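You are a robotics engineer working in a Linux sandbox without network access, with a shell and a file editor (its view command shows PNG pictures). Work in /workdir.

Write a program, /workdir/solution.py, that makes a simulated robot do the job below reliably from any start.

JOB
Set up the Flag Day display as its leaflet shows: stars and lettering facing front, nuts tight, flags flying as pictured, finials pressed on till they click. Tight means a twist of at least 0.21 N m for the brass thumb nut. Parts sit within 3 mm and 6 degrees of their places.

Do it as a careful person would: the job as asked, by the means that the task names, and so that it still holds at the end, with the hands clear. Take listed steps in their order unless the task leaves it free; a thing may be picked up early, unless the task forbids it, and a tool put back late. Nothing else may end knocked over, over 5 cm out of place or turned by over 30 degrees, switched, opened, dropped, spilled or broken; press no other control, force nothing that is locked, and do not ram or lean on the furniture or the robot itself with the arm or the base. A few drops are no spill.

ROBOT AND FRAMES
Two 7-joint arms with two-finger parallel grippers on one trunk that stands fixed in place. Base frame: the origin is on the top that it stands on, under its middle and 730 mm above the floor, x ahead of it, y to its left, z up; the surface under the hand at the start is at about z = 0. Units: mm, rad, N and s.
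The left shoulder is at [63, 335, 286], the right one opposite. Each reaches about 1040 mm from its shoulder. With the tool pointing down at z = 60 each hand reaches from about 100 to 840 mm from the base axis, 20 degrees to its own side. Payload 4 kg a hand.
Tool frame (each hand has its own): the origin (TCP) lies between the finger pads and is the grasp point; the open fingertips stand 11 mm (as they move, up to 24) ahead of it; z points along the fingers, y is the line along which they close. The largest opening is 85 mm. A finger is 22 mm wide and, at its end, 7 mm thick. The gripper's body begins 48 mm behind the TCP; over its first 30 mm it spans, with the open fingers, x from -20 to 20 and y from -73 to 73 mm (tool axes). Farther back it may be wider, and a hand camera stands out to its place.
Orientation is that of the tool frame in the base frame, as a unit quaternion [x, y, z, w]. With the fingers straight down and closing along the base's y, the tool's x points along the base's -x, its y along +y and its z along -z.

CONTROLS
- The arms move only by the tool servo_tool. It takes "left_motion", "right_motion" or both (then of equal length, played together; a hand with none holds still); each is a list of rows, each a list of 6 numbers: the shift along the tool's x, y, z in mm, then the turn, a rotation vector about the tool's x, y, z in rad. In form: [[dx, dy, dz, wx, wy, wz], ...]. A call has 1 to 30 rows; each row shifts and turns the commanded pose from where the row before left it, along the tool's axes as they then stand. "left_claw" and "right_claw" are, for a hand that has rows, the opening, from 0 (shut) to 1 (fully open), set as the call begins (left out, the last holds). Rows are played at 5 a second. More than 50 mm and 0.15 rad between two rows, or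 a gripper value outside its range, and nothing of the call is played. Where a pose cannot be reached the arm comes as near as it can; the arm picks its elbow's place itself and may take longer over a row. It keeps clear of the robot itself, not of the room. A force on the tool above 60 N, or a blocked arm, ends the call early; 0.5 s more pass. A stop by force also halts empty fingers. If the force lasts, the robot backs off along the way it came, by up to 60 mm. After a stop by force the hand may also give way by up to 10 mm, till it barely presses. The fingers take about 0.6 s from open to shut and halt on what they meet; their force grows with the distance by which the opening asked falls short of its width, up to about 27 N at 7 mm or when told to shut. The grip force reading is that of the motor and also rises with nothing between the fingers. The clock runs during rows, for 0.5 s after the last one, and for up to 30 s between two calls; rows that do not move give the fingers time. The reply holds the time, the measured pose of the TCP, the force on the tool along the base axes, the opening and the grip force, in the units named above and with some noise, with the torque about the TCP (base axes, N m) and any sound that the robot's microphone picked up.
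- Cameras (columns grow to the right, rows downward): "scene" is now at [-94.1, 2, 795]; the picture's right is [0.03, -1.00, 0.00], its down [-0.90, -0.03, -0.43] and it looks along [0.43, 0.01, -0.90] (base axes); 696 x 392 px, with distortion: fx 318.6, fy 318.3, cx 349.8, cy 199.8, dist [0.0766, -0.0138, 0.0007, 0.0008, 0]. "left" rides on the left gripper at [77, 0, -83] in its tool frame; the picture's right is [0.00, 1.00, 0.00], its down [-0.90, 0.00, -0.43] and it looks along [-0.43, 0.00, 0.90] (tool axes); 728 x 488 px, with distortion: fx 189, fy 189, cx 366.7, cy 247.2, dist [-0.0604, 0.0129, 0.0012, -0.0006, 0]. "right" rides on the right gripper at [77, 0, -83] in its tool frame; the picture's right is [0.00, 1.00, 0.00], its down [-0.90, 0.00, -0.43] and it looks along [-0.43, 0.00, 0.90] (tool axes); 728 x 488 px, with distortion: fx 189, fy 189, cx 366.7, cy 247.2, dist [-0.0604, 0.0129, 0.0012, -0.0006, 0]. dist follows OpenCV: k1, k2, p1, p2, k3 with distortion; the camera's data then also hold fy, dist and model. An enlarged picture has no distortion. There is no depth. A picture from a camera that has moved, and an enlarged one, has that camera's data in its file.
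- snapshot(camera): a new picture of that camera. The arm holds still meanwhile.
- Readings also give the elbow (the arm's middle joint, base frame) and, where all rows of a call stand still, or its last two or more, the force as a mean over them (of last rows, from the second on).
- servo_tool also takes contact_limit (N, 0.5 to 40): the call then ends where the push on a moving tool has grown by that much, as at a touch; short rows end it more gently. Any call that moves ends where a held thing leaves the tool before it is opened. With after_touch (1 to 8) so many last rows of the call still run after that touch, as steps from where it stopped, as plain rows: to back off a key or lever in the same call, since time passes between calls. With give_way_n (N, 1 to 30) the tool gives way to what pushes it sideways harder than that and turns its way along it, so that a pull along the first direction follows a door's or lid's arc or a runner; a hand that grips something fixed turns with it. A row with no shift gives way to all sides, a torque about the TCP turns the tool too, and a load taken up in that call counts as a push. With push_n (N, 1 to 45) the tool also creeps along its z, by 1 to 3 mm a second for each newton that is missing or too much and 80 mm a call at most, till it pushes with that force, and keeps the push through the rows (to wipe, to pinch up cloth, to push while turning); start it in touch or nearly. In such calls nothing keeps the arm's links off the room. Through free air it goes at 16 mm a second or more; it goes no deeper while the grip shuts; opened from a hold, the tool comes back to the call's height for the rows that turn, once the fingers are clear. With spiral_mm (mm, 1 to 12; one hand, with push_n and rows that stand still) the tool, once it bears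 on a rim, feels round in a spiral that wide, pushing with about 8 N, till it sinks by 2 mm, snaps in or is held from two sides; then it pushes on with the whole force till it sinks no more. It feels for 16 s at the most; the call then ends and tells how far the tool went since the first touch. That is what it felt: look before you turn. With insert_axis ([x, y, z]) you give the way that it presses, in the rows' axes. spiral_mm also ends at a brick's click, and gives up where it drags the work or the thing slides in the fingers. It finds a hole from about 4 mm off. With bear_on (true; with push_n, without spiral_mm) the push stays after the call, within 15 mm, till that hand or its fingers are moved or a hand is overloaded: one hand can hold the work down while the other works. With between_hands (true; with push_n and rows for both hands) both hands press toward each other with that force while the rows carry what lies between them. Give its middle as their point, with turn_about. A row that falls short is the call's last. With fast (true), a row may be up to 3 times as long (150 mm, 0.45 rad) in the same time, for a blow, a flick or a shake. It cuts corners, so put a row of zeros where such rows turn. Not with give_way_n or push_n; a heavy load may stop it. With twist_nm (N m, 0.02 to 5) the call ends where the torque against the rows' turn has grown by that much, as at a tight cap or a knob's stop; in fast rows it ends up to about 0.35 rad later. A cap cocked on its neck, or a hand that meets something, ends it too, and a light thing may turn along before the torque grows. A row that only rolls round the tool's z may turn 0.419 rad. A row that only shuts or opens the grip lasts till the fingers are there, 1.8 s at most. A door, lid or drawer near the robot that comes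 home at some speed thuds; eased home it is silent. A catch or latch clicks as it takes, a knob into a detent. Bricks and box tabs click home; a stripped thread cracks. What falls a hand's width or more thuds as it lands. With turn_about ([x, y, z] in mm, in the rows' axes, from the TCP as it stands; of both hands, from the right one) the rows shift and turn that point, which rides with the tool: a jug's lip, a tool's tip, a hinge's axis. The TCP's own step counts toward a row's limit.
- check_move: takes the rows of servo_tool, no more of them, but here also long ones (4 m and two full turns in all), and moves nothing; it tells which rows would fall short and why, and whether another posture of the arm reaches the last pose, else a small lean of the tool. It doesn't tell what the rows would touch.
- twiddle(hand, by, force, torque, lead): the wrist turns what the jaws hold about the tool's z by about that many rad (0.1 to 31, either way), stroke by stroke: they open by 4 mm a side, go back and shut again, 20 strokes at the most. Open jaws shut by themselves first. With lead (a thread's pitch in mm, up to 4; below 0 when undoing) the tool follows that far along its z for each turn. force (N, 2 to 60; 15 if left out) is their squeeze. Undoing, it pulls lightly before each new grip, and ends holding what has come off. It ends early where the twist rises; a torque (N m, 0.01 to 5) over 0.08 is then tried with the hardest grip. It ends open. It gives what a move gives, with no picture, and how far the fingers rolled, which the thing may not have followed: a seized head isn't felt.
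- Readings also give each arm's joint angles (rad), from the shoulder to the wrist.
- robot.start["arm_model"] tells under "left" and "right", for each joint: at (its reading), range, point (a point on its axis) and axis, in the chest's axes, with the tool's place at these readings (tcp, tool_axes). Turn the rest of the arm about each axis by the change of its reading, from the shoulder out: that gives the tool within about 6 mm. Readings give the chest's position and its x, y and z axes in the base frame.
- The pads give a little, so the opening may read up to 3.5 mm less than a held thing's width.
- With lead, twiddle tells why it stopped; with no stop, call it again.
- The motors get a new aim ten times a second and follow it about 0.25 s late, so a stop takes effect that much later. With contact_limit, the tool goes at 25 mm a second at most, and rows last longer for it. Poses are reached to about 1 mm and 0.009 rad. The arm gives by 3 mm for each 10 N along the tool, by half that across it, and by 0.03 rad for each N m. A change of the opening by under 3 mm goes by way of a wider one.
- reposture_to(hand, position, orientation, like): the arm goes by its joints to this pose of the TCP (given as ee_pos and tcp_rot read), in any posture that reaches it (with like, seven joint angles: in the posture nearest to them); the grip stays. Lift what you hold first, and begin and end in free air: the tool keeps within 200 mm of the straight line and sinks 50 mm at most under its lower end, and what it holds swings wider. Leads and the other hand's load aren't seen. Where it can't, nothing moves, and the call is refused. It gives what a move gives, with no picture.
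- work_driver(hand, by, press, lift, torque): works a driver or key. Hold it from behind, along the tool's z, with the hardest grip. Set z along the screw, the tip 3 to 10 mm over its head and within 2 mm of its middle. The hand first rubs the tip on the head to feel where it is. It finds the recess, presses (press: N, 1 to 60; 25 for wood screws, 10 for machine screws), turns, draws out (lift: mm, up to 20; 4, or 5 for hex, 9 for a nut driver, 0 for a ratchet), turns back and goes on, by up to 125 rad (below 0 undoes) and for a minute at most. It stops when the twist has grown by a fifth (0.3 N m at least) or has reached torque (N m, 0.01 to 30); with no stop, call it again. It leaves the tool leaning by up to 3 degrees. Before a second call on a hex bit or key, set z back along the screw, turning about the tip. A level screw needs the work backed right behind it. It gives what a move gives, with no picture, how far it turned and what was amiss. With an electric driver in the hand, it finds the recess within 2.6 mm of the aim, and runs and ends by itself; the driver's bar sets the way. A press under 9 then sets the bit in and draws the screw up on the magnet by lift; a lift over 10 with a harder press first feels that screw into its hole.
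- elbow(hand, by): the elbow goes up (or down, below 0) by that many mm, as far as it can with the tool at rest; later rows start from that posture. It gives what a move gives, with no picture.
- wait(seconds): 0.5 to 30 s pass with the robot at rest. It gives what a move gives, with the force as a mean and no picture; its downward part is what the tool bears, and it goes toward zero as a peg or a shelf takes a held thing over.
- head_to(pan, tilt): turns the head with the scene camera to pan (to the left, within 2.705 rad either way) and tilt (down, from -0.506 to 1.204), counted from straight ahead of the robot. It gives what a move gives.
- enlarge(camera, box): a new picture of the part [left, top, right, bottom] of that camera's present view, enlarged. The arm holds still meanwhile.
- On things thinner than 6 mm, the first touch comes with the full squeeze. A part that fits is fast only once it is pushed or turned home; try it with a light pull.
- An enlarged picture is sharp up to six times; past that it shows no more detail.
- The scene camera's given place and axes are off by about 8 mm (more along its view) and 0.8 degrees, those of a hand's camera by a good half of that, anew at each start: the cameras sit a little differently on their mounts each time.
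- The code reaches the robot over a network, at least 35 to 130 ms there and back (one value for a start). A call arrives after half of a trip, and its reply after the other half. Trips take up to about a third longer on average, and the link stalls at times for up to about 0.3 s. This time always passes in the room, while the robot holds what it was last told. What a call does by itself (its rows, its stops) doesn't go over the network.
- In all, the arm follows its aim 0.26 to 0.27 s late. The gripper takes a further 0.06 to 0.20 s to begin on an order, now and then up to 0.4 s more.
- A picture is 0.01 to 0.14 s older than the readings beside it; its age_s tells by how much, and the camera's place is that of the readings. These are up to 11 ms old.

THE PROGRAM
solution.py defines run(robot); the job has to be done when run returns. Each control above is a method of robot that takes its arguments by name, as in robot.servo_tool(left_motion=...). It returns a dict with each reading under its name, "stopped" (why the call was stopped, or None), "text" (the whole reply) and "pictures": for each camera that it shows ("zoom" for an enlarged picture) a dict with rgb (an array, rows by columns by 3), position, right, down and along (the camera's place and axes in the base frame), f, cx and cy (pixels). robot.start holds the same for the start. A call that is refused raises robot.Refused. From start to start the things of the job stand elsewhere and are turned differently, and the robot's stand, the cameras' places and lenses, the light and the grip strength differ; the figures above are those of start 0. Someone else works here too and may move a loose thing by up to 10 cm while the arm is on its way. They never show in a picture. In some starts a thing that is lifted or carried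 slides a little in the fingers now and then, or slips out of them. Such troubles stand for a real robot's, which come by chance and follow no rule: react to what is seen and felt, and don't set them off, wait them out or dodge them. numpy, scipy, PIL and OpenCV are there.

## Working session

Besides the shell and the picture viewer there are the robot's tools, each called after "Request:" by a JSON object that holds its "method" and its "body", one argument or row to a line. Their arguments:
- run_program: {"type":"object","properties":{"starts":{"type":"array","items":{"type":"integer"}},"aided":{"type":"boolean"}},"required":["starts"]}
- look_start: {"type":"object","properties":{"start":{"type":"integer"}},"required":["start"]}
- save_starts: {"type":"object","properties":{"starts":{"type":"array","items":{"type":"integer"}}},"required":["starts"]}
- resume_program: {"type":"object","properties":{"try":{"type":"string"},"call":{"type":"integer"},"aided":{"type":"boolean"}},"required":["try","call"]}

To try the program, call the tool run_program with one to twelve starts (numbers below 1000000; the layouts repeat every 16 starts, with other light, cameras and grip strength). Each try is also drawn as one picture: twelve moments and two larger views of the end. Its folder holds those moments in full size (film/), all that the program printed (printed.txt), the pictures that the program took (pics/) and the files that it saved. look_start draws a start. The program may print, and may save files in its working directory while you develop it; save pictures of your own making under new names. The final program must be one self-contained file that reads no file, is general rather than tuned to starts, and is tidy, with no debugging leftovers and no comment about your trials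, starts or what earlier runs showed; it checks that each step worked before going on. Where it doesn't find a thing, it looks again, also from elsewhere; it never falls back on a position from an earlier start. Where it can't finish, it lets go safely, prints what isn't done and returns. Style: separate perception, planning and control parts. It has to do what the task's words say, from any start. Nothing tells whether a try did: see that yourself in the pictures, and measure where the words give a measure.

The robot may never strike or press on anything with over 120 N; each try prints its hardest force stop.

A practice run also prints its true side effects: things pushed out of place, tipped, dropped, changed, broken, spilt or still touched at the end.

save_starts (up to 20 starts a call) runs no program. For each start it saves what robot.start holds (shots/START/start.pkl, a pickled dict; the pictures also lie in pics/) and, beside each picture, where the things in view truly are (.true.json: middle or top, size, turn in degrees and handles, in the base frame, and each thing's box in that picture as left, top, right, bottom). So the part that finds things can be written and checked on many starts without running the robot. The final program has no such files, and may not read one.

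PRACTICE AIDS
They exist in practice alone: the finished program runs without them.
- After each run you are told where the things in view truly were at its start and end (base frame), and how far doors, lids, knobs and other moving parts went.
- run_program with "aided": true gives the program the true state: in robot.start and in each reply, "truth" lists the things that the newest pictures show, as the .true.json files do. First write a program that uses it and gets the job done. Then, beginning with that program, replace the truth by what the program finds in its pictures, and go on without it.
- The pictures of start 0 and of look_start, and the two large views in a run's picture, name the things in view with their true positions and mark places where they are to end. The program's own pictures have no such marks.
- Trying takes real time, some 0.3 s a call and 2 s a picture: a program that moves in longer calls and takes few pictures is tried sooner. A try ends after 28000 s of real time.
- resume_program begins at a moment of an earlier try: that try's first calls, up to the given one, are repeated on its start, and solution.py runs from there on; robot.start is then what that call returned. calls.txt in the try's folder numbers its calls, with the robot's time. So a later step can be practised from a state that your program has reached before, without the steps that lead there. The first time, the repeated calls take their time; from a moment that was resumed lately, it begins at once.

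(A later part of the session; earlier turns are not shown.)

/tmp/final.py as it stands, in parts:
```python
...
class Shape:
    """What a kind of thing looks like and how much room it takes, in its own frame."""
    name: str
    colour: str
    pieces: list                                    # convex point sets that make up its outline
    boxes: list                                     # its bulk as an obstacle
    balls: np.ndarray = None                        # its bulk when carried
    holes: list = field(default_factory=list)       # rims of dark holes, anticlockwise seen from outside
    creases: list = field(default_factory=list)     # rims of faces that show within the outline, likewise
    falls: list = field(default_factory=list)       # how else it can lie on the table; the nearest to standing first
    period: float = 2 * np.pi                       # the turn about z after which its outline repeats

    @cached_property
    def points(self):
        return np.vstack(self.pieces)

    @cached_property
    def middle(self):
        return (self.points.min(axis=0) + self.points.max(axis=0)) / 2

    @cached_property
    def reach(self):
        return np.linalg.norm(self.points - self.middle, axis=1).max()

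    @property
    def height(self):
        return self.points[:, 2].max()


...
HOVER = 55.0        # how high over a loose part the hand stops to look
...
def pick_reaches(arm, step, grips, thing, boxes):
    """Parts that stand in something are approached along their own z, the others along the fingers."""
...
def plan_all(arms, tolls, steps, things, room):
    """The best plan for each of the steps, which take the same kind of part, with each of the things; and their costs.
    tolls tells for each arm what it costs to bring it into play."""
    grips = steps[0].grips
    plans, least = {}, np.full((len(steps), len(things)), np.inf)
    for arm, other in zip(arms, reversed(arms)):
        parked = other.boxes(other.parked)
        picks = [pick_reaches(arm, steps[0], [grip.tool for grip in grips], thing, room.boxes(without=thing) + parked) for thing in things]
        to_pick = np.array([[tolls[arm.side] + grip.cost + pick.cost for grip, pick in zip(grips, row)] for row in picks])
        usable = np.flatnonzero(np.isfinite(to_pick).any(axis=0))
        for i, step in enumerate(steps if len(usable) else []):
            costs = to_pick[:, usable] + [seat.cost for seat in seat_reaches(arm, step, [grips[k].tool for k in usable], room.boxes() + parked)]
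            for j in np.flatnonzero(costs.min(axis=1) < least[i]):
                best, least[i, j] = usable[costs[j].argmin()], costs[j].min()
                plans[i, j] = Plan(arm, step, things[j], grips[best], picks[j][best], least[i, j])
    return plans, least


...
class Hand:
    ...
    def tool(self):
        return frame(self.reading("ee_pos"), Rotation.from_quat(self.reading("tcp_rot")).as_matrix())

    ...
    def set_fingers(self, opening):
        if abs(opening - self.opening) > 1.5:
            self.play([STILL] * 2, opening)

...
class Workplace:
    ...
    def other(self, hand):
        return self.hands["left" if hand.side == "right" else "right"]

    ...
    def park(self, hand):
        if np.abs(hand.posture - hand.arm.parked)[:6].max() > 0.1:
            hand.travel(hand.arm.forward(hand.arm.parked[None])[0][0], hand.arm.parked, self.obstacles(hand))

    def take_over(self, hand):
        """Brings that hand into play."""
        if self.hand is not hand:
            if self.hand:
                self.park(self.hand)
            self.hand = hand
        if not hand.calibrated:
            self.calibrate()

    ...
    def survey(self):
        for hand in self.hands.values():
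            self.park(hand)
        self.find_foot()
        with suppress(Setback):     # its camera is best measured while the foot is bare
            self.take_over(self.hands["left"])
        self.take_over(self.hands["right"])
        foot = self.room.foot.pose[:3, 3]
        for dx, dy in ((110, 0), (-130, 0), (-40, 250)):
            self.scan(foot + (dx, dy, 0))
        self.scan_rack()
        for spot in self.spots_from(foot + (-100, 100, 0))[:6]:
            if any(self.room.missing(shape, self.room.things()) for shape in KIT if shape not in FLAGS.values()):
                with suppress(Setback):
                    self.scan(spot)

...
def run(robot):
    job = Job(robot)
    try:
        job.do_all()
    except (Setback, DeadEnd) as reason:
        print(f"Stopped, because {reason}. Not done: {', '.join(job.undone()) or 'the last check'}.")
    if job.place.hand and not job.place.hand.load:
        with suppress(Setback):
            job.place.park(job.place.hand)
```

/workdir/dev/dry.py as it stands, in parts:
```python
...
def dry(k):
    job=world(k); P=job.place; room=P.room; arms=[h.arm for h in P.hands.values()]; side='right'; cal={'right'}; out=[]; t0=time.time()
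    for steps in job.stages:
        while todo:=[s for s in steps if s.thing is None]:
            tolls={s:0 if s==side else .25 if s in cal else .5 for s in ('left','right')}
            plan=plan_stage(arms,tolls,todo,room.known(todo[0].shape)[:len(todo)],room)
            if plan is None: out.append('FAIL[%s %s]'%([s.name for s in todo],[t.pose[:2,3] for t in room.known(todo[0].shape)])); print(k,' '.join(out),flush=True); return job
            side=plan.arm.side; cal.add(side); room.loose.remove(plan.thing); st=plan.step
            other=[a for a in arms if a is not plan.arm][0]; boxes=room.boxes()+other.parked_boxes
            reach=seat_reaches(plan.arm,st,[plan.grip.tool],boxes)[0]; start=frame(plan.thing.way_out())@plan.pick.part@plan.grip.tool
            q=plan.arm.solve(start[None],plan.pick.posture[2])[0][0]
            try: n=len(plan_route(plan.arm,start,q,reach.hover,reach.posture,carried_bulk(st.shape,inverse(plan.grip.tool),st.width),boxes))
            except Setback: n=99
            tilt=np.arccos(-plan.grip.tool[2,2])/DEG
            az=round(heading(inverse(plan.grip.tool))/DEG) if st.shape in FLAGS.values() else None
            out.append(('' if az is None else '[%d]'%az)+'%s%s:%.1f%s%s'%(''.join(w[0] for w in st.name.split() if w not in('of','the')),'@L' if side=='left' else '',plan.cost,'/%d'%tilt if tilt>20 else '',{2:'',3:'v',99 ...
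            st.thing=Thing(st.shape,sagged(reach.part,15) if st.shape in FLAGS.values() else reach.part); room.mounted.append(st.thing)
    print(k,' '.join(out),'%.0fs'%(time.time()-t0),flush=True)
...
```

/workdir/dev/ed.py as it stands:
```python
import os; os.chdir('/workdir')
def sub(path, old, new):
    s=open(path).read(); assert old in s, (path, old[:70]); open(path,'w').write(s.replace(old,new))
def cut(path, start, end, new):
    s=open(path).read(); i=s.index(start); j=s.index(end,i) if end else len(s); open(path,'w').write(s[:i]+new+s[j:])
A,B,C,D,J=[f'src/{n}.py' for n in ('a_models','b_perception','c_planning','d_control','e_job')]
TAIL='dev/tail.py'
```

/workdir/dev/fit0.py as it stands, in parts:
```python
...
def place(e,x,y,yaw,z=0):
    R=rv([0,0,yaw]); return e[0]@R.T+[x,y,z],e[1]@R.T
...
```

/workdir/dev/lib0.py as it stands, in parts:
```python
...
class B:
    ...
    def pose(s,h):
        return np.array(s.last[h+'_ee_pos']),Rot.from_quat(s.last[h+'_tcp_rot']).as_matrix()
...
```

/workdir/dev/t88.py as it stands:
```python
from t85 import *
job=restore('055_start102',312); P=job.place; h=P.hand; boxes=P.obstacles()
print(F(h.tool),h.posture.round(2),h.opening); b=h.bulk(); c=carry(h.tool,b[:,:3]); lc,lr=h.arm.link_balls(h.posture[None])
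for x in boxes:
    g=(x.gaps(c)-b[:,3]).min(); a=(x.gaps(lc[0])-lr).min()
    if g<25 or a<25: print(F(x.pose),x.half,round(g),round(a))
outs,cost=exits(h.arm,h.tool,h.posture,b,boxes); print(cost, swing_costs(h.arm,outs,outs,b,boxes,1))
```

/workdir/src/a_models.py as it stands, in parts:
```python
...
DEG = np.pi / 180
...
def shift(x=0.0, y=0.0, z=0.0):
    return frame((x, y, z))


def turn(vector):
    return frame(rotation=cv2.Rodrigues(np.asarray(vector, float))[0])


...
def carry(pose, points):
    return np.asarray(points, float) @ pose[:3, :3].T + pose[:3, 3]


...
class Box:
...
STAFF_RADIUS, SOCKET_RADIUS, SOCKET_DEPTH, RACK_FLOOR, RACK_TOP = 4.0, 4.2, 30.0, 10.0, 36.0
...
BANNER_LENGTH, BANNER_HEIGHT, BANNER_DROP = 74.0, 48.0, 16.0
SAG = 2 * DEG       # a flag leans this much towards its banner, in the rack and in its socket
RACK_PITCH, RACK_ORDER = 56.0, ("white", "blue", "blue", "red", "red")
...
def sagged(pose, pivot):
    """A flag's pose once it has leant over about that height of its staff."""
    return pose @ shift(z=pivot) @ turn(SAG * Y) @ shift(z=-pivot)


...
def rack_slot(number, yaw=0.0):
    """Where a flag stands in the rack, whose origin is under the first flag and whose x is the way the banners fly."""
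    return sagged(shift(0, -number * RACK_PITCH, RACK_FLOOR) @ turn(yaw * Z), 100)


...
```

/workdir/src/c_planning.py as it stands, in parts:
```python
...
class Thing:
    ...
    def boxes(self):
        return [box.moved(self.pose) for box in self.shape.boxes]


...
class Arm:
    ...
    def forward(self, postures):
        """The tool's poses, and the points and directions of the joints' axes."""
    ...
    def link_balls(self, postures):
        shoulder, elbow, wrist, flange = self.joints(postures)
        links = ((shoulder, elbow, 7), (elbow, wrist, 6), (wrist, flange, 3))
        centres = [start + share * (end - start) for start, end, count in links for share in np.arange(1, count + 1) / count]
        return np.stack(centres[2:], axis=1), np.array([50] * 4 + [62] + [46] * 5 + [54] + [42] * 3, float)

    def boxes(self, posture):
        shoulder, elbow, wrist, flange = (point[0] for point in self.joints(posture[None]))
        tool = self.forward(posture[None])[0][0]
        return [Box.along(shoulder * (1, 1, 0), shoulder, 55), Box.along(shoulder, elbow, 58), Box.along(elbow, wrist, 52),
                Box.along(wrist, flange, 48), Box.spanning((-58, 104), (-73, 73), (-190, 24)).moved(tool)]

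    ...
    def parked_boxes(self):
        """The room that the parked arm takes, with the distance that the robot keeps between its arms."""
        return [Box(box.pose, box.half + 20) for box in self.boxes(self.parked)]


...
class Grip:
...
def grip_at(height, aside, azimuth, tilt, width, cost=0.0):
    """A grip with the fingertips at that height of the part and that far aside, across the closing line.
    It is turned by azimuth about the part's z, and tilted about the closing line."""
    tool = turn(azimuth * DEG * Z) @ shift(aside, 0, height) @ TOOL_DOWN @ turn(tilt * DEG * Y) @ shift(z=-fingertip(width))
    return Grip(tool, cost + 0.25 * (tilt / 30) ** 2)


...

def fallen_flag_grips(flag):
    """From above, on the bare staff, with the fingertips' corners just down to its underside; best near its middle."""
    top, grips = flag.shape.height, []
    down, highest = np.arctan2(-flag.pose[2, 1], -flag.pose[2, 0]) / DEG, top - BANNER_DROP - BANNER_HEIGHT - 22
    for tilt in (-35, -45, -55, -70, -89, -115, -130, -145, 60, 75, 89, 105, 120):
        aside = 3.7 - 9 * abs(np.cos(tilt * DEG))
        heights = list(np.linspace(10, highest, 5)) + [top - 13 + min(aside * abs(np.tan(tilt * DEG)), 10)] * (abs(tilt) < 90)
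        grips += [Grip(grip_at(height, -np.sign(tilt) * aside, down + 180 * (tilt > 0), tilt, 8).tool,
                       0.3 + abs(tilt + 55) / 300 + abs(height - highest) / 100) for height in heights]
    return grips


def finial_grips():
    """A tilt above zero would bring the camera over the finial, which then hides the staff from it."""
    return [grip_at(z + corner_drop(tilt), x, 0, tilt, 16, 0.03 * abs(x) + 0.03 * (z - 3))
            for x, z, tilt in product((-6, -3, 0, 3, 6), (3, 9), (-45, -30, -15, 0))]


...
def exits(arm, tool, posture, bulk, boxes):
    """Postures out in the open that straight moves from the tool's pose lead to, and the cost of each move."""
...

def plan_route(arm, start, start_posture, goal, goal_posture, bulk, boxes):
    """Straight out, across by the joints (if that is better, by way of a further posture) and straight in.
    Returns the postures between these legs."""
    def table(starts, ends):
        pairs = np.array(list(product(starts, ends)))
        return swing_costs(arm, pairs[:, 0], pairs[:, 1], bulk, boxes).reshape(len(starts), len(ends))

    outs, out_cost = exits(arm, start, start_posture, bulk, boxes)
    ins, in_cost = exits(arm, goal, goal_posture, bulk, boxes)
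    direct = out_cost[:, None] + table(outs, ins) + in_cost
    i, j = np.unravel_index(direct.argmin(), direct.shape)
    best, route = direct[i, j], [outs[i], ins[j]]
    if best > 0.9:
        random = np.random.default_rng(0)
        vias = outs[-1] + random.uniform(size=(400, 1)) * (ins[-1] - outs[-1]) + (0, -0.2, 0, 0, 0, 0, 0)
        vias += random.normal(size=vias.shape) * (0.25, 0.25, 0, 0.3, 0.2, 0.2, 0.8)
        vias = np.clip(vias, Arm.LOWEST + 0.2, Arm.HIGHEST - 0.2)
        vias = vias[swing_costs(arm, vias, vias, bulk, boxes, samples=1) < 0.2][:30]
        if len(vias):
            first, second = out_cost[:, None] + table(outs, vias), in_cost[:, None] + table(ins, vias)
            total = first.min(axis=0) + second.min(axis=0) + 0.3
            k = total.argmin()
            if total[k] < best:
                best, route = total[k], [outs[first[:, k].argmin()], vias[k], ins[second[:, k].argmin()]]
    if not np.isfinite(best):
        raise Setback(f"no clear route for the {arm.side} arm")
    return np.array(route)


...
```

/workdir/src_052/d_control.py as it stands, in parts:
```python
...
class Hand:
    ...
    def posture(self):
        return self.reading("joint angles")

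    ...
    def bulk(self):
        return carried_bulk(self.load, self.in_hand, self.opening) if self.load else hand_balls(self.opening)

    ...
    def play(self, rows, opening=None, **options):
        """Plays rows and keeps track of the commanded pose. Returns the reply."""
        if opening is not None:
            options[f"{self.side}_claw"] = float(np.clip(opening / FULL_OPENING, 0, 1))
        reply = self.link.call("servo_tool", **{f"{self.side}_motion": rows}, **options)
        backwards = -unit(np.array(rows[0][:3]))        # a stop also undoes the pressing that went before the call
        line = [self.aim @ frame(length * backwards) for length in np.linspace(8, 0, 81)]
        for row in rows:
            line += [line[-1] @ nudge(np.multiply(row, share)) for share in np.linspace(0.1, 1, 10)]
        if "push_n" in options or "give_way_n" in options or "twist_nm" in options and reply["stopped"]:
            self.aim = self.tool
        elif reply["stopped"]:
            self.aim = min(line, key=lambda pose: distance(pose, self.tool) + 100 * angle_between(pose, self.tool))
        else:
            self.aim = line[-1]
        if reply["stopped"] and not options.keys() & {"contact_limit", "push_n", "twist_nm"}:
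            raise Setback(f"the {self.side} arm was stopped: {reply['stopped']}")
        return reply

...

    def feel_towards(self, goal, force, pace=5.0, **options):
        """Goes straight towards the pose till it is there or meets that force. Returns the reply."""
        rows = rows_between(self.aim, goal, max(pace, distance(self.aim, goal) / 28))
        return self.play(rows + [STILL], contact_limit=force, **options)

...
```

```bash
cd /workdir/dev; python3 - <<'E'
from ed import *
sub(C,'''        """The room that the parked arm takes, with the distance that the robot keeps between its arms."""
        return [Box(box.pose, box.half + 20) for box in self.boxes(self.parked)]''','''        """The room that the parked arm takes; the robot keeps the other hand a little farther off its shoulder."""
        column, *others = self.boxes(self.parked)
        return [Box(column.pose, column.half + 22), *others]''')
sub(A,'''    return sagged(shift(0, -number * RACK_PITCH, RACK_FLOOR) @ turn(yaw * Z), 100)''','''    hole = shift(-87 * SAG, -number * RACK_PITCH, RACK_FLOOR)
    return sagged(hole @ turn(yaw * Z), (RACK_TOP - RACK_FLOOR) / 2)''')
sub(A,'''    """Where a flag stands in the rack, whose origin is under the first flag and whose x is the way the banners fly."""''','''    """Where a flag stands in the rack, turned by yaw. The rack's origin is under the middle of the first staff, and its x is
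    the way the banners fly as the kit is laid out."""''')
s=open(C).read(); i=s.index('def fallen_flag_grips'); j=s.index('def finial_grips')
s=s[:i]+'''def fallen_flag_grips(flag):
    """From above, on the bare staff; best near its middle, and with the fingertips' corners well past it if there is room."""
    top, grips = flag.shape.height, []
    down, highest = np.arctan2(-flag.pose[2, 1], -flag.pose[2, 0]) / DEG, top - BANNER_DROP - BANNER_HEIGHT - 22
    for tilt, depth in product((-35, -45, -55, -70, -89, -115, -130, -145, 60, 75, 89, 105, 120), (5.2, 9.0)):
        aside = depth - 9 * abs(np.cos(tilt * DEG))
        heights = list(np.linspace(10, highest, 5)) + [top - 13 + min(aside * abs(np.tan(tilt * DEG)), 10)] * (abs(tilt) < 90)
        grips += [Grip(grip_at(height, -np.sign(tilt) * aside, down + 180 * (tilt > 0), tilt, 8).tool,
                       1.0 - depth / 10 + abs(tilt + 55) / 300 + abs(height - highest) / 100) for height in heights]
    return grips


'''+s[j:]
open(C,'w').write(s)
sub(C,'''def plan_route(arm, start, start_posture, goal, goal_posture, bulk, boxes):''','''def eased(boxes, arm, tool, posture, bulk):
    """The boxes, shrunk where the arm or its hand already reaches into them, so that there is a way out."""
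    centres, radii = arm.link_balls(posture[None])
    centres, radii = np.vstack([centres[0], carry(tool, bulk[:, :3])]), np.append(radii, bulk[:, 3])
    gaps = [(box.gaps(centres) - radii).min() for box in boxes]
    return [box if gap > 0.5 else replace(box, half=box.half + gap - 8) for box, gap in zip(boxes, gaps)]


def plan_route(arm, start, start_posture, goal, goal_posture, bulk, boxes):''')
sub(C,'''    outs, out_cost = exits(arm, start, start_posture, bulk, boxes)
''','''    boxes = eased(boxes, arm, start, start_posture, bulk)
    outs, out_cost = exits(arm, start, start_posture, bulk, boxes)
''')
sub(D,'''        if "push_n" in options or "give_way_n" in options or "twist_nm" in options and reply["stopped"]:''','''        if "twist_nm" in options and reply["stopped"]:''')
sub(D,'''{"contact_limit", "push_n", "twist_nm"}''','''{"contact_limit", "twist_nm"}''')
sub(D,'''    def feel_towards(self, goal, force, pace=5.0, **options):''','''    def feel_towards(self, goal, force, pace=5.0):''')
sub(D,'''contact_limit=force, **options)''','''contact_limit=force)''')
E
grep -n "push_n\|give_way" ../src/*.py; grep -n "feel_towards(.*=" ../src/e_job.py | grep -v "z=" ; cat >> t88.py <<'E'
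print(len(plan_route(h.arm,h.tool,h.posture,h.arm.forward(h.arm.parked[None])[0][0],h.arm.parked,b,boxes)))
for k in range(5): print(F(rack_slot(k)), end='')
E
python3 t88.py | tail -2; sed -i 's/boxes=room.boxes()+other.parked_boxes/boxes=room.boxes()+other.boxes(other.parked)/' dry.py
(timeout 200 python3 dry.py 6 3 0 > /tmp/d1.txt 2>&1 &); timeout 200 python3 dry.py 15 13 11 ; sleep 5; cat /tmp/d1.txt
```

```text
2
<-3.49 0.00 10.01 | 0.00 2.00 0.00><-3.49 -56.00 10.01 | 0.00 2.00 0.00><-3.49 -112.00 10.01 | 0.00 2.00 0.00><-3.49 -168.00 10.01 | 0.00 2.00 0.00><-3.49 -224.00 10.01 | 0.00 2.00 0.00>15 p:0.4 a@L:0.9/25 ln@L:0.1 rn@L:0.1 p@L:1.0/30 [90]wf@L:0.3 [-90]rbf@L:0.3 [-90]lbf@L:0.2 [35]rrf@L:0.9/32 [-32]lrf:1.0/21v frrf:0.4 flbf:0.1 frbf:0.0 fwf:0.1 flrf@L:0.5 33s
13 p:0.4 a:0.1 ln:0.1 rn:0.4 p:1.5 [180]wf:0.1 [-90]rbf:0.5 [180]lbf:0.1 [-60]rrf:0.9 [90]lrf:0.3v flrf:0.5/30 frrf:0.6 frbf:0.5/30 fwf:0.3/30 flbf:0.4/30 33s
11 p:0.4 a:0.1 ln:0.2 rn:0.1 p:1.1/30 [180]wf:0.1 [-90]rbf:0.4 [180]lbf:0.1 [90]lrf:0.5/21 [30]rrf@L:1.3 frrf@L:0.1 flbf@L:0.2 frbf@L:0.1 fwf@L:0.0 flrf:0.4 30s
6 p:0.3 a@L:0.8 rn@L:0.1 ln:0.3 p:1.2 [180]wf:0.1 [90]lbf:0.3v [-90]rbf@L:0.5 [32]rrf@L:0.8/21 [148]lrf:2.2/21 frrf:0.8/30 flbf:0.6/30 frbf:0.2 fwf:0.3 flrf@L:0.8 30s
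3 p:0.8 a:0.1 ln:0.1 rn:0.1 p:1.3 [180]wf:0.0 [-90]rbf:0.5 [180]lbf:0.2 [32]rrf@L:1.3/21 [90]lrf@L:0.8 flrf@L:0.6 frrf@L:1.0/30 frbf@L:1.1 flbf:0.8 fwf:0.1 25s
0 p:0.4 a:0.1 ln:0.1 rn:0.1 p:1.1/30 [180]wf:0.1 [-90]rbf:0.7 [90]lbf:0.2 [-90]rrf:0.9 [118]lrf:0.8/21v flrf:0.4/30 frrf:0.2 flbf:0.0 frbf:0.1 fwf:0.1 33s
```

```bash
cd /workdir/dev; grep -hE "^\* (plan|pick) (left|right) red flag" ../runs/0{39,41,50,53}_start{6,102,118,134,150}/log.txt 2>/dev/null | cut -c1-100; python3 - <<'E'
from ed import *
for p in (C,J):
    s=open(p).read(); open(p,'w').write(s.replace('other.parked_boxes','other.boxes(other.parked)'))
sub(C,'''    @cached_property
    def parked_boxes(self):
        """The room that the parked arm takes; the robot keeps the other hand a little farther off its shoulder."""
        column, *others = self.boxes(self.parked)
        return [Box(column.pose, column.half + 22), *others]''','''    def guarded_boxes(self):
        """The parked arm's boxes, with the distance at which the robot stops a hand that rises beside its shoulder."""
        column, *others = self.boxes(self.parked)
        return [replace(column, half=column.half + 22), *others]''')
sub(C,'''        parked = other.boxes(other.parked)
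        picks = [pick_reaches(arm, steps[0], [grip.tool for grip in grips], thing, room.boxes(without=thing) + parked) for thing in things]''','''        parked, guarded = other.boxes(other.parked), other.guarded_boxes()
        picks = [pick_reaches(arm, steps[0], [grip.tool for grip in grips], thing, room.boxes(without=thing) + guarded) for thing in things]''')
E
sed -i 's/other.parked_boxes/other.boxes(other.parked)/' dry.py t85.py; (timeout 200 python3 dry.py 6 > /tmp/d1.txt 2>&1 &); timeout 200 python3 dry.py 15; sleep 2; cat /tmp/d1.txt; cat final.py
```

```text
* plan left red flag right 1.85 <-11.36 6.56 162.95 | 180.00 22.00 150.00>
* pick left red flag <136.55 -230.79 10.06 | 0.00 2.00 -77.50> fit[sup 0.98/0.89 n 132 v [-0.09  0.0
* plan right red flag left 1.02 <-11.36 -6.56 162.95 | 180.00 -22.00 30.00>
* pick right red flag <191.23 -218.67 10.06 | 0.00 2.00 -77.50> fit[sup 1.00/1.00 n 37 v [-0.03 -0.0
* plan right red flag left 0.77 <-11.36 -6.56 162.95 | 180.00 -22.00 30.00> <241.70 -3.19 54.26 | -0
* pick right red flag <191.23 -218.40 10.06 | 0.00 2.00 -77.50> fit[sup 1.00/1.00 n 35 v [-0.19 -0.0
* plan left red flag right 1.98 <-11.36 6.56 162.95 | 180.00 22.00 150.00> <239.28 43.99 54.26 | -0.
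* pick left red flag <136.55 -230.52 10.06 | 0.00 2.00 -77.50> fit[sup 0.96/0.90 n 128 v [0.1  0.04 
* plan right red flag left 0.90 <-11.36 -6.56 162.95 | 180.00 -22.00 30.00> <241.83 -3.27 54.26 | 0.
* pick right red flag <191.23 -218.49 10.06 | 0.00 2.00 -77.50> fit[sup 1.00/1.00 n 33 v [-0.01  0.1
* plan left red flag right 1.87 <-11.36 6.56 162.95 | 180.00 22.00 150.00> <239.44 43.90 54.26 | 0.0
* pick left red flag <136.55 -230.61 10.06 | 0.00 2.00 -77.50> fit[sup 0.93/0.86 n 126 v [-0.05 -0.1
15 p:0.4 a@L:0.9/25 ln@L:0.1 rn@L:0.1 p@L:1.0/30 [90]wf@L:0.3 [-90]rbf@L:0.3 [-90]lbf@L:0.2 [35]rrf@L:0.9/32 [118]lrf:1.0/21 frrf:0.4 flbf:0.1 frbf:0.0 fwf:0.1 flrf@L:0.5 30s
6 p:0.3 a@L:0.8 rn@L:0.1 ln:0.3 p:1.2/30 [180]wf:0.1 [90]lbf:0.3v [-90]rbf@L:0.5 [32]rrf@L:0.8/21 [148]lrf:1.8/21 frrf:0.8/30 flbf:0.6/30 frbf:0.2 fwf:0.3 flrf@L:0.8 30s
"""Builds the final file: src without the development hooks."""
import ast,glob,re,sys
text=''.join(open(f).read() for f in sorted(glob.glob('/workdir/src/[a-e]_*.py')))
HOOKS={'trace','checkpoint','true_state'}
def hook(n): return isinstance(n,ast.Expr) and isinstance(n.value,ast.Call) and getattr(n.value.func,'id',None) in HOOKS
drop=set()
for n in ast.walk(ast.parse(text)):
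    if hook(n) or isinstance(n,(ast.For,ast.If)) and not n.orelse and all(map(hook,n.body)): drop|=set(range(n.lineno,n.end_lineno+1))
lines=[l for k,l in enumerate(text.split('\n'),1) if k not in drop]
tree=ast.parse('\n'.join(lines))
for n in ast.walk(tree):
    if isinstance(n,ast.ExceptHandler) and n.name and not any(isinstance(m,ast.Name) and m.id==n.name for b in n.body for m in ast.walk(b)):
        lines[n.lineno-1]=lines[n.lineno-1].replace(' as '+n.name,'')
text='\n'.join(lines); tree=ast.parse(text)
out=sys.argv[1] if len(sys.argv)>1 else '/workdir/solution.py'
open(out,'w').write(text); print(out,len(lines),'lines; longest',max(map(len,lines)),'; hooks left',re.findall(r'trace|checkpoint|true_state|truth',text))
# names that are defined and never used
used={n.id for n in ast.walk(tree) if isinstance(n,ast.Name) and isinstance(n.ctx,ast.Load)}|{n.attr for n in ast.walk(tree) if isinstance(n,ast.Attribute) and isinstance(n.ctx,ast.Load)}
defs={n.name for n in ast.walk(tree) if isinstance(n,(ast.FunctionDef,ast.ClassDef))}|{n.id for s in tree.body if isinstance(s,ast.Assign) for n in ast.walk(s) if isinstance(n,ast.Name) and isinstance(n.ctx,ast.Store)}|{n.attr for n in ast.walk(tree) if isinstance(n,ast.Attribute) and isinstance(n.ctx,ast.Store)}
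print('unused:',sorted(d for d in defs-used if not d.startswith('__') and d!='run'))
for f in ast.walk(tree):
    if isinstance(f,ast.FunctionDef):
        st={n.id for n in ast.walk(f) if isinstance(n,ast.Name) and isinstance(n.ctx,ast.Store)}|{a.arg for a in f.args.args}; ld={n.id for n in ast.walk(f) if isinstance(n,ast.Name) and isinstance(n.ctx,ast.Load)}
        if st-ld-{'_','self'}: print(' unused in',f.name,st-ld-{'_','self'})
```

```bash
cd /workdir; sed -n 1,400p src/b_perception.py
```

```text
# ======================================================================================
# Perception
# ======================================================================================

def ramp(value, off, on):
    return np.clip((value - off) / (on - off), 0, 1)


# Colour classes, from the logarithms of red/green, blue/green and brightness relative to the table's wood.
COLOURS = {
    "gold": lambda r, b, light: ramp(b + np.minimum(r, 0) - np.clip(light, 0, 0.2), -0.33, -0.55) * ramp(np.abs(r - 0.15), 0.55, 0.35),
    "red": lambda r, b, light: ramp(r, 0.35, 0.65),
    "blue": lambda r, b, light: ramp(b, 0.4, 0.6) * ramp(r, 0.2, 0.05) * ramp(light, 0.1, -0.2),
    "iron": lambda r, b, light: ramp(b, 0.05, 0.18) * ramp(b, 0.6, 0.45) * ramp(np.abs(r + 0.15), 0.35, 0.2)
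    * ramp(light, -0.2, -0.45),
    "white": lambda r, b, light: ramp(b - r, 0.06, 0.2) * ramp(b, 0.5, 0.38) * ramp(light, -0.7, -0.45)
    * ramp(r, -0.45, -0.3),
}


class View:
    """A picture as a pinhole camera sees it, with that camera's pose."""

    def __init__(self, picture, pose):
        self.rgb, self.pose = np.ascontiguousarray(picture["rgb"]), pose
        self.f, self.centre = picture["f"], np.array([picture["cx"], picture["cy"]])
        if "dist" in picture:
            lens = np.array([[self.f, 0, picture["cx"]], [0, picture["fy"], picture["cy"]], [0, 0, 1]])
            flat = np.array([[self.f, 0, picture["cx"]], [0, self.f, picture["cy"]], [0, 0, 1]])
            self.rgb = cv2.undistort(self.rgb, lens, np.asarray(picture["dist"], float), None, flat)
        self.size = np.array(self.rgb.shape[1::-1])
        self.smooth = cv2.GaussianBlur(self.rgb.astype(np.float32), (0, 0), 0.8)
        self.wood = None        # the table's colour in this camera
        self.tool = None        # the tool's pose, for a hand camera
        self.screens = []       # boxes that hide what lies behind them
        self._classes = {}

    @property
    def eye(self):
        return self.pose[:3, 3]

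    def pinhole(self, local):
        return local[..., :2] / np.maximum(local[..., 2:], 1.0) * self.f + self.centre

    def project(self, points):
        return self.pinhole(carry(inverse(self.pose), points))

    def depth(self, points):
        return carry(inverse(self.pose), points)[..., 2]

    def ground(self, pixel, z):
        """The point at height z that the pixel shows."""
        ray = self.pose[:3, :3] @ np.append((np.asarray(pixel) - self.centre) / self.f, 1.0)
        return self.eye + ray * (z - self.eye[2]) / min(ray[2], -1e-3)

    def within(self, pixels, border=3):
        return ((pixels >= border) & (pixels < self.size - 1 - border)).all(axis=-1)

    def shows(self, points):
        shown = self.within(self.project(points)) & (self.depth(points) > 10)
        for box in self.screens:
            shown &= ~box.hides(self.eye, points)
        return shown

    def tints(self):
        logs = np.log((self.smooth + 3) / (self.wood + 3)).astype(np.float32)
        return logs[..., 0] - logs[..., 1], logs[..., 2] - logs[..., 1], logs[..., 1]

    def likeness(self, colour):
        if colour not in self._classes:
            self._classes[colour] = COLOURS[colour](*self.tints()).astype(np.float32)
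        return self._classes[colour]

    def evidence(self, colour):
        """+1 where a pixel has the colour, -1 where it has not, 0 where the view is blocked."""
        signed = 2 * self.likeness(colour) - 1
        for box in self.screens:
            if self.depth(box.corners()).min() > 5:
                paint(signed, [self.project(box.corners())], 0.0)
        return signed


def sample(image, pixels):
    pixels = np.asarray(pixels, np.float32)
    grid = pixels.reshape(-1, pixels.shape[-2], 2)
    values = cv2.remap(image, grid, None, cv2.INTER_LINEAR, borderMode=cv2.BORDER_CONSTANT)
    return values.reshape(pixels.shape[:-1] + image.shape[2:])


def paint(image, pixel_sets, value):
    for pixels in pixel_sets:
        hull = cv2.convexHull(np.clip(pixels * 8, -3e5, 3e5).round().astype(np.int32))
        cv2.fillConvexPoly(image, hull, value, shift=3)
    return image


def wood_colour(view):
    """The table's colour: the median of the wood-like pixels in front of the robot."""
    points = np.array(list(product(range(120, 560, 8), range(-350, 350, 8), [0])), float)
    colours = sample(view.smooth, view.project(points[view.shows(points)])) + 1
    red, blue = np.log(colours[:, 0] / colours[:, 1]), np.log(colours[:, 2] / colours[:, 1])
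    warmth = np.where((colours[:, 1] > 45) & (red < 0.6), red - blue, 0.0)
    typical = np.percentile(warmth, 75)
    return np.median(colours[np.abs(warmth - typical) < 0.08], axis=0)


# ---- Fitting a shape's edges to pictures ----

def walk(corners, pixels, spacing):
    """Points and directions along a closed polygon, about that many pixels apart."""
    lengths = np.minimum(np.linalg.norm(np.roll(pixels, -1, axis=0) - pixels, axis=1), 1500.0)
    ends = np.cumsum(lengths)
    marks = np.linspace(0, ends[-1], max(20, int(ends[-1] / spacing)), endpoint=False) + 0.01 * ends[-1]
    marks %= ends[-1] + 1e-9
    side = np.minimum(np.searchsorted(ends, marks), len(ends) - 1)
    steps = (np.roll(corners, -1, axis=0) - corners)[side]
    share = 1 - (ends[side] - marks) / (lengths[side] + 1e-9)
    return corners[side] + steps * np.clip(share, 0, 1)[:, None], unit(steps)


OUTLINE, HOLE, CREASE = range(3)
STRONG = 12     # a step in colour that counts as an edge whatever the colours are


def visible_edges(shape, local, view):
    """Points on the shape's edges in its own frame, their outward directions in the picture, and their kinds.
    local is the shape's pose in the camera's frame."""
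    def pixels_of(points):
        return view.pinhole(carry(local, points))

    def dots(loop, kind):
        points, along = walk(loop, pixels_of(loop), 5.0)
        tangent = unit(pixels_of(points + 0.05 * along) - pixels_of(points))
        winding = np.sign(cv2.contourArea(pixels_of(loop).astype(np.float32), oriented=True))
        normals = winding * np.c_[tangent[:, 1], -tangent[:, 0]]
        keep = (kind == HOLE) | ((sample(cover, pixels_of(points) + 2.5 * normals) < 60) == (kind == OUTLINE))
        return points[keep], normals[keep], np.full(keep.sum(), kind)

    def facing(rim):
        return unit(np.cross(rim[1] - rim[0], rim[2] - rim[1])) @ unit(inverse(local)[:3, 3] - rim[0])

    loops = [piece[cv2.convexHull(pixels_of(piece).astype(np.float32), returnPoints=False).ravel()] for piece in shape.pieces]
    cover = paint(np.zeros(view.size[::-1], np.uint8), [pixels_of(loop) for loop in loops], 255)
    found = [dots(loop, OUTLINE) for loop in loops] + [dots(rim, HOLE) for rim in shape.holes if facing(rim) > 0.6]
    found += [dots(rim, CREASE) for rim in shape.creases if facing(rim) > 0.2]
    points, normals, kinds = (np.concatenate(column) for column in zip(*found))
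    shown = view.shows(carry(view.pose @ local, points))
    return points[shown], normals[shown], kinds[shown]


def find_edges(view, colour, pixels, normals, kinds, reach, fringe):
    """For each pixel, how far along its normal the picture's edge lies, and whether there is one.
    Colours are judged fringe pixels to either side of the edge, since shiny things mirror their background near it."""
    offsets, kinds = np.arange(-reach - 3, reach + 3.01, 0.5), kinds[:, None]
    line = pixels[:, None] + offsets[None, :, None] * normals[:, None]
    across = np.c_[-normals[:, 1], normals[:, 0]][:, None]
    profile = sum(sample(view.smooth, line + k * across) for k in (-1.2, 0, 1.2)) / 3
    inside, outside = (sample(view.likeness(colour), line[:, 6:-6] + k * normals[:, None]) for k in (-fringe, fringe))
    change = profile[:, 4:] - profile[:, :-4]
    slope = np.where(kinds == HOLE, np.maximum(change.sum(axis=2), 0) / np.sqrt(3), np.linalg.norm(change, axis=2))
    middle = slope[:, 4:-4]
    peak = (middle >= slope[:, 3:-5]) & (middle >= slope[:, 5:-3]) & (middle > 4)
    fitting = np.choose(kinds, [(0.1 + inside) * (1.15 - outside), 1 / (1 + profile[:, :-12].mean(axis=2) / 15), 0.5 + inside])
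    score = peak * np.sqrt(middle) * fitting * np.exp(-0.5 * (offsets[6:-6] / (0.8 * reach)) ** 2)
    rows, best = np.arange(len(pixels)), score.argmax(axis=1)
    before, at, after = (slope[rows, best + 4 + k] for k in (-2, 0, 2))
    fine = np.clip(0.5 * (before - after) / np.minimum(before - 2 * at + after, -1e-6), -0.5, 0.5)
    sure = (kinds != OUTLINE) | (inside > 0.2) | (middle > STRONG)
    return offsets[6:-6][best] + fine, (sure & (score > 0))[rows, best]


def swung(pose, axes, turns):
    """The pose, turned in several ways about the x and y of the axes."""
    moves = np.tile(np.eye(4), (len(turns), 1, 1))
    moves[:, :3, :3] = Rotation.from_rotvec(np.c_[turns, np.zeros(len(turns))]).as_matrix()
    return axes @ moves @ inverse(axes) @ pose


def edge_scores(shape, view, guess, poses):
    """For each of these poses near the guess, how well the shape's edges lie on those of the picture, from 0 to 1."""
    points, normals, _ = visible_edges(shape, inverse(view.pose) @ guess, view)
    if len(points) < 8:
        return np.zeros(len(poses))
    pixels = view.project(carry_each(poses, points))
    across = normals * max(1.0, 0.25 * view.f / np.median(view.depth(carry(guess, points))))
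    along = across[:, ::-1] * (-1, 1)
    steps, slants = (np.linalg.norm(sample(view.smooth, pixels + way) - sample(view.smooth, pixels - way), axis=2) for way in (across, along))
    strength = np.maximum(steps - slants, 0) * view.within(pixels, 6)
    weights = 1 / (3 + (normals @ normals.T > 0.85).sum(axis=1))      # a long straight edge tells no more than a short one
    return strength / (strength + 8) @ weights / weights.sum()


def disc(radius, pitch):
    spots = np.array(list(product(np.arange(-radius, radius + 1e-6, pitch), repeat=2)))
    return spots[np.linalg.norm(spots, axis=1) <= radius]


@dataclass(eq=False)
class Fit:
    values: np.ndarray          # the fitted parameters
    spread: np.ndarray          # their standard errors
    count: int = 0              # the number of points on the visible outline that the pictures confirm
    total: int = 0              # the number of all its points
    weakest: float = 0.0        # the confirmed share of its least confirmed side
    pose: np.ndarray = None

    @property
    def support(self):
        return self.count / max(self.total, 1)

    @property
    def score(self):
        return 2 * self.count - self.total

    def holds(self, support=0.6, weakest=0.0):
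        return self.support >= support and self.weakest >= weakest and self.count >= 15


def weakest_side(normals, confirmed):
    """The least share of confirmed points among the four sides of an outline."""
    angles = np.arctan2(normals[:, 1], normals[:, 0])
    sides = np.round((angles - np.angle(np.exp(4j * angles).sum()) / 4) / (np.pi / 2)).astype(int) % 4
    return min((confirmed[sides == side].mean() for side in range(4) if np.sum(sides == side) >= 3), default=0.0)


@dataclass(eq=False)
class Edges:
    """A shape's visible edge points and where one picture shows them."""
    view: View
    points: np.ndarray
    normals: np.ndarray
    kinds: np.ndarray
    seen_at: np.ndarray
    found: np.ndarray
    tolerance: np.ndarray

    def misses(self, local):
        return ((self.view.pinhole(carry(local, self.points)) - self.seen_at) * self.normals).sum(axis=1)


def match_edges(shape, local, view, reach):
    points, normals, kinds = visible_edges(shape, local, view)
    if not len(points):
        return None
    placed = carry(local, points)
    pixels, per_mm = view.pinhole(placed), view.f / np.median(placed[:, 2])
    span = int(np.clip(max(reach, 0.7) * per_mm, 3, 70))
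    offset, found = find_edges(view, shape.colour, pixels, normals, kinds, span, max(3.0, 0.9 * per_mm))
    return Edges(view, points, normals, kinds, pixels + offset[:, None] * normals, found, np.full(len(points), span / 6))


def align(shape, views, local_pose, sigma, reach):
    """Finds the parameters for which the shape's edges meet those of the pictures.
    local_pose(values, view) is the shape's pose in the camera's frame; sigma is each parameter's prior spread, and
    reach is how many mm the edges may be off at first."""
    def gather(name):
        return np.concatenate([getattr(edges, name) for edges in matches])

    def misses(trial):
        return np.concatenate([edges.misses(local_pose(trial, edges.view)) for edges in matches])

    sigma = np.asarray(sigma, float)
    free, values = np.flatnonzero(sigma), np.zeros(len(sigma))
    for share in (1.0, 1.0, 0.5, 0.25, 0.0, 0.0, 0.0):
        matches = [edges for view in views if (edges := match_edges(shape, local_pose(values, view), view, share * reach))]
        if not matches or gather("found").sum() < 8:
            return Fit(values, sigma)
        found, tolerance, on_outline = gather("found"), gather("tolerance"), gather("kinds") == OUTLINE
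        errors = misses(values)
        slopes = [(misses(values + 1e-4 * sigma * np.eye(len(sigma))[k]) - errors) / 1e-4 for k in free]
        slopes, swell = np.transpose(slopes + [0.5 * on_outline]), 0.0      # blur makes a whole outline swell or shrink
        for loosen in (4, 2, 1, 1, 1):
            weights = found / (1 + (errors / (loosen * tolerance)) ** 2) / (2 * tolerance) ** 2
            normal = slopes.T @ (slopes * weights[:, None]) + np.eye(len(free) + 1)
            step = -np.linalg.solve(normal, slopes.T @ (weights * errors) + np.append(values[free] / sigma[free], swell))
            values[free] += step[:-1] * sigma[free]
            errors, swell = errors + slopes @ step, swell + step[-1]
    spread = sigma.copy()
    spread[free] *= np.sqrt(np.diag(np.linalg.inv(normal)))[:-1]
    confirmed = (found & (np.abs(errors) < 3 * tolerance))[on_outline]
    return Fit(values, spread, int(confirmed.sum()), len(confirmed), weakest_side(gather("normals")[on_outline], confirmed))


def fit_pose(shape, views, guess, axes, sigma, reach):
    """Refines a pose by shifts along and turns about the given axes."""
    rest = inverse(axes) @ guess
    fit = align(shape, views, lambda values, view: inverse(view.pose) @ axes @ nudge(values) @ rest, sigma, reach)
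    fit.pose = axes @ nudge(fit.values) @ rest
    return fit


def fit_on_table(shape, views, guess, reach):
    spin = 0.3 if shape.period or guess[2, 2] < 0.9 else 0.0
    return fit_pose(shape, views, guess, frame(guess[:3, 3]), (30, 30, 0, 0, 0, spin), reach)


def grip_axes(view, part, pads):
    """Axes at the middle of the pads: y along the closing line, z along the part's (or its x, if it is held by its top and bottom)."""
    closing = view.tool[:3, 1]
    along = part[:3, 2] if abs(closing @ part[:3, 2]) < 0.7 else part[:3, 0]
    return from_axes(pads, (np.cross(closing, along), closing, along))


def fit_held(shape, view, guess, pads, slide, pivot, reach=6):
    """A part between the fingers, which may have slid along its own z and pivoted about the pads by about that much."""
    sigma = (2, 0.7, slide, 0.01, pivot, 0.2 if shape is NUT else 0.005)
    return fit_pose(shape, [view], guess, grip_axes(view, guess, pads), sigma, reach)


def colour_breaks(view, poses):
    """For a staff in each of these poses, the greatest step in colour along the middle of its lower end (if that shows)."""
    near_rim = STAFF_RADIUS * unit(carry(inverse(poses[0]), view.eye) * (1, 1, 0)) + 1.5 * Z
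    ends = carry_each(poses, near_rim[None])
    rays = unit(ends - view.eye)
    line = ends + np.arange(1.0, 16, 0.5)[:, None] * unit(np.cross(rays, np.cross(poses[:, None, :3, 2], rays)))
    shown = view.shows(line.reshape(-1, 3)).reshape(len(poses), -1)
    steps = np.linalg.norm(np.diff(sample(view.smooth, view.project(line)), axis=1), axis=2)
    return np.where(shown[:, 5], (steps[:, :-4] * np.logical_and.accumulate(shown, axis=1)[:, 5:]).max(axis=1), np.inf)


def locate_held_staff(shape, view, guess, pads, swing=35.0):
    """A staff between the fingers, by its lower end, which may have swung that far and must not be mistaken for the rim
    of a hole behind it."""
    axes, length = frame(pads, view.tool[:3, :3]), np.linalg.norm(guess[:3, 3] - pads)
    asides, swings = np.arange(-2.4, 2.5, 0.4), np.arange(-swing, swing, 0.35)
    poses = swung(guess, axes, np.array(list(product(asides, swings))) / length).reshape(len(asides), -1, 4, 4)
    tolls = 0.3 * ramp(colour_breaks(view, poses[len(asides) // 2]), 5, 20) + 0.1 * np.tanh(np.abs(swings) / 12)
    scores = edge_scores(shape, view, guess, poses.reshape(-1, 4, 4)) - np.tile(tolls, len(asides))
    start = poses.reshape(-1, 4, 4)[scores.argmax()] if view.shows(guess[None, :3, 3])[0] else guess
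    return fit_held(shape, view, start, pads, 0.1, 0.01, 0)


def locate_held_plaque(view, guess, pads):
    """The plaque between the fingers. It is seen edge-on, so only its two ends tell how it has slid and pivoted."""
    axes = grip_axes(view, guess, pads)
    centred = fit_pose(PLAQUE, [view], guess, axes, (0, 0.7, 0, 0.01, 0, 0.005), 2).pose
    moves = np.array(list(product(np.arange(-14, 14, 0.4), np.arange(-0.3, 0.3, 0.008))))
    poses = swung(centred, axes, np.outer(moves[:, 1], (0, 1)))
    poses[:, :3, 3] += np.outer(moves[:, 0], axes[:3, 2])
    tolls = 0.12 * np.tanh(np.linalg.norm(moves / (12, 0.15), axis=1))
    start = poses[(edge_scores(PLAQUE, view, centred, poses) - tolls).argmax()]
    return fit_pose(PLAQUE, [view], start, axes, (0.5, 0.3, 0.5, 0.005, 0.01, 0.003), 0)


def locate_tipped_finial(view, pads):
    """A finial that has slid down till one fingertip caught in its neck and tipped it sideways."""
    bulb = frame(pads, view.tool[:3, :3])
    starts = [bulb @ nudge((0, 0, slide, roll, pivot, 0)) @ TOOL_DOWN @ shift(z=-20)
              for slide, roll, pivot in product((0, 8), (-0.33, 0.33), (-0.7, -0.35, 0, 0.35))]
    fits = [fit_pose(FINIAL, [view], start, start @ shift(z=20), (4, 1, 4, 0.15, 0.15, 0), 5) for start in starts]
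    return max(fits, key=lambda fit: fit.score * (abs(fit.pose[:3, 2] @ view.tool[:3, 1]) > TIPPED))


def locate_held(shape, view, guess, pads, slide):
    """A part between the fingers, which may have moved far from the guess, or not at all."""
    def merit(fit):
        return fit.support + 0.2 * fit.weakest + 0.002 * fit.count - 0.2 * angle_between(guess, fit.pose)

    if shape is PLAQUE and abs(view.tool[:3, 1] @ guess[:3, 1]) > 0.7:
        return locate_held_plaque(view, guess, pads)
    axes, extent = frame(pads, view.tool[:3, :3]), np.linalg.norm(carry(guess, shape.points) - pads, axis=1).max()
    firm, fit = fit_held(shape, view, guess, pads, 0.1, 0.02), fit_held(shape, view, guess, pads, slide, 0.06)
    if not (firm.holds(0.75) or fit.holds(0.75)):
        pivots = np.arange(0, 0.9, min(10 / extent, 0.25))
        moves = [nudge((x, 0, z, 0, pivot, 0)) for pivot in {*pivots, *-pivots} for x, z in product((0, -8, 8), (0, 8))]
        fit = max((fit_held(shape, view, axes @ move @ inverse(axes) @ guess, pads, slide, 0.06) for move in moves), key=merit)
    if shape is FINIAL and not firm.holds(0.8):
        tipped = locate_tipped_finial(view, pads)
        if tipped.holds(0.8) and tipped.score > max(firm.score, fit.score):
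            return tipped
    near = abs((inverse(guess) @ fit.pose)[2, 3]) < 1.8 and guess[:3, 2] @ fit.pose[:3, 2] > np.cos(0.06)
    return firm if firm.support > fit.support - (0.1 if near or shape is FINIAL else 0.03) else fit


def locate_seated(shape, view, seat):
    """A part that should be in its seat, but may stand higher or askew."""
    spin = 0.2 * (shape is NUT)
    home = fit_pose(shape, [view], seat, seat, (0.6, 0.6, 0.5, 0.01, 0.01, spin), 1.5)
    fit = fit_pose(shape, [view], seat, seat, (0.6, 0.6, 5, 0.02, 0.08 if shape is PLAQUE else 0.02, spin), 6)
    return home if home.holds(fit.support - 0.03, fit.weakest - 0.2) else fit


def fit_mount(views, mount, foot):
    """The camera's true place on the hand and the foot's pose, from pictures of the foot taken from several sides."""
    def local_pose(values, view):
        return inverse(view.tool @ mount @ nudge(values[6:])) @ foot @ nudge(values)

    fit = align(FOOT, views, local_pose, (30, 30, 0, 0, 0, 0.2, 10, 10, 10, 0.03, 0.03, 0.03), 14)
    fit.pose = foot @ nudge(fit.values)
    return fit, mount @ nudge(fit.values[6:])


def search_mount(views, mount, feet):
    """The best fit_mount from several starts, since the foot's upper and lower edges can be mixed up."""
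    results = []
    for way, foot in product((0 * X, X, -X, Y, -Y, Z, -Z), feet):
        results.append(fit_mount(views, mount @ frame(8 * way), foot))
        if results[-1][0].holds(0.96):
```

```bash
cd /workdir/dev; python3 - <<'E'
from ed import *
sub(J,'''    if job.place.hand and not job.place.hand.load:
        with suppress(Setback):
            job.place.park(job.place.hand)''','''    with suppress(Setback):
        job.place.withdraw()''')
sub(J,'''    def take_over(self, hand):''','''    def withdraw(self):
        """Parks the working hand; what it still holds is first lowered onto what lies beneath, and let go."""
        hand = self.hand
        if hand and hand.load:
            hand.feel_towards(shift(z=-hand.tool[2, 3]) @ hand.aim, 3.0)
            hand.set_fingers(hand.opening + 8)
            hand.load = None
            hand.feel_towards(hand.aim @ shift(z=-HOVER), 10.0)
        if hand:
            self.park(hand)

    def take_over(self, hand):''')
E
python3 final.py; rm -rf ../src_056; cp -r ../src ../src_056; cd ..; python3 -m py_compile solution.py; python3 -m pyflakes solution.py 2>/dev/null; grep -niE "trial|start [0-9]|run [0-9]|earlier|debug|TODO" solution.py | head
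```

```text
/workdir/solution.py 2768 lines; longest 150 ; hooks left []
unused: []
638:    def misses(trial):
639:        return np.concatenate([edges.misses(local_pose(trial, edges.view)) for edges in matches])
815:            trials = [(shape, *match_outline(view, signed, shape, pose)) for shape, rest in ways
817:            trials = [trial for trial in trials if trial[3] > 0.25 and trial[4] > 0.25]
818:            for shape, pose, *_ in sorted(trials, key=lambda trial: -trial[2] * (1 + trial[4]))[:2]:
2728:            while todo := [step for step in steps if step.thing is None]:
2729:                self.persist(lambda: self.do_one_of(todo))
```

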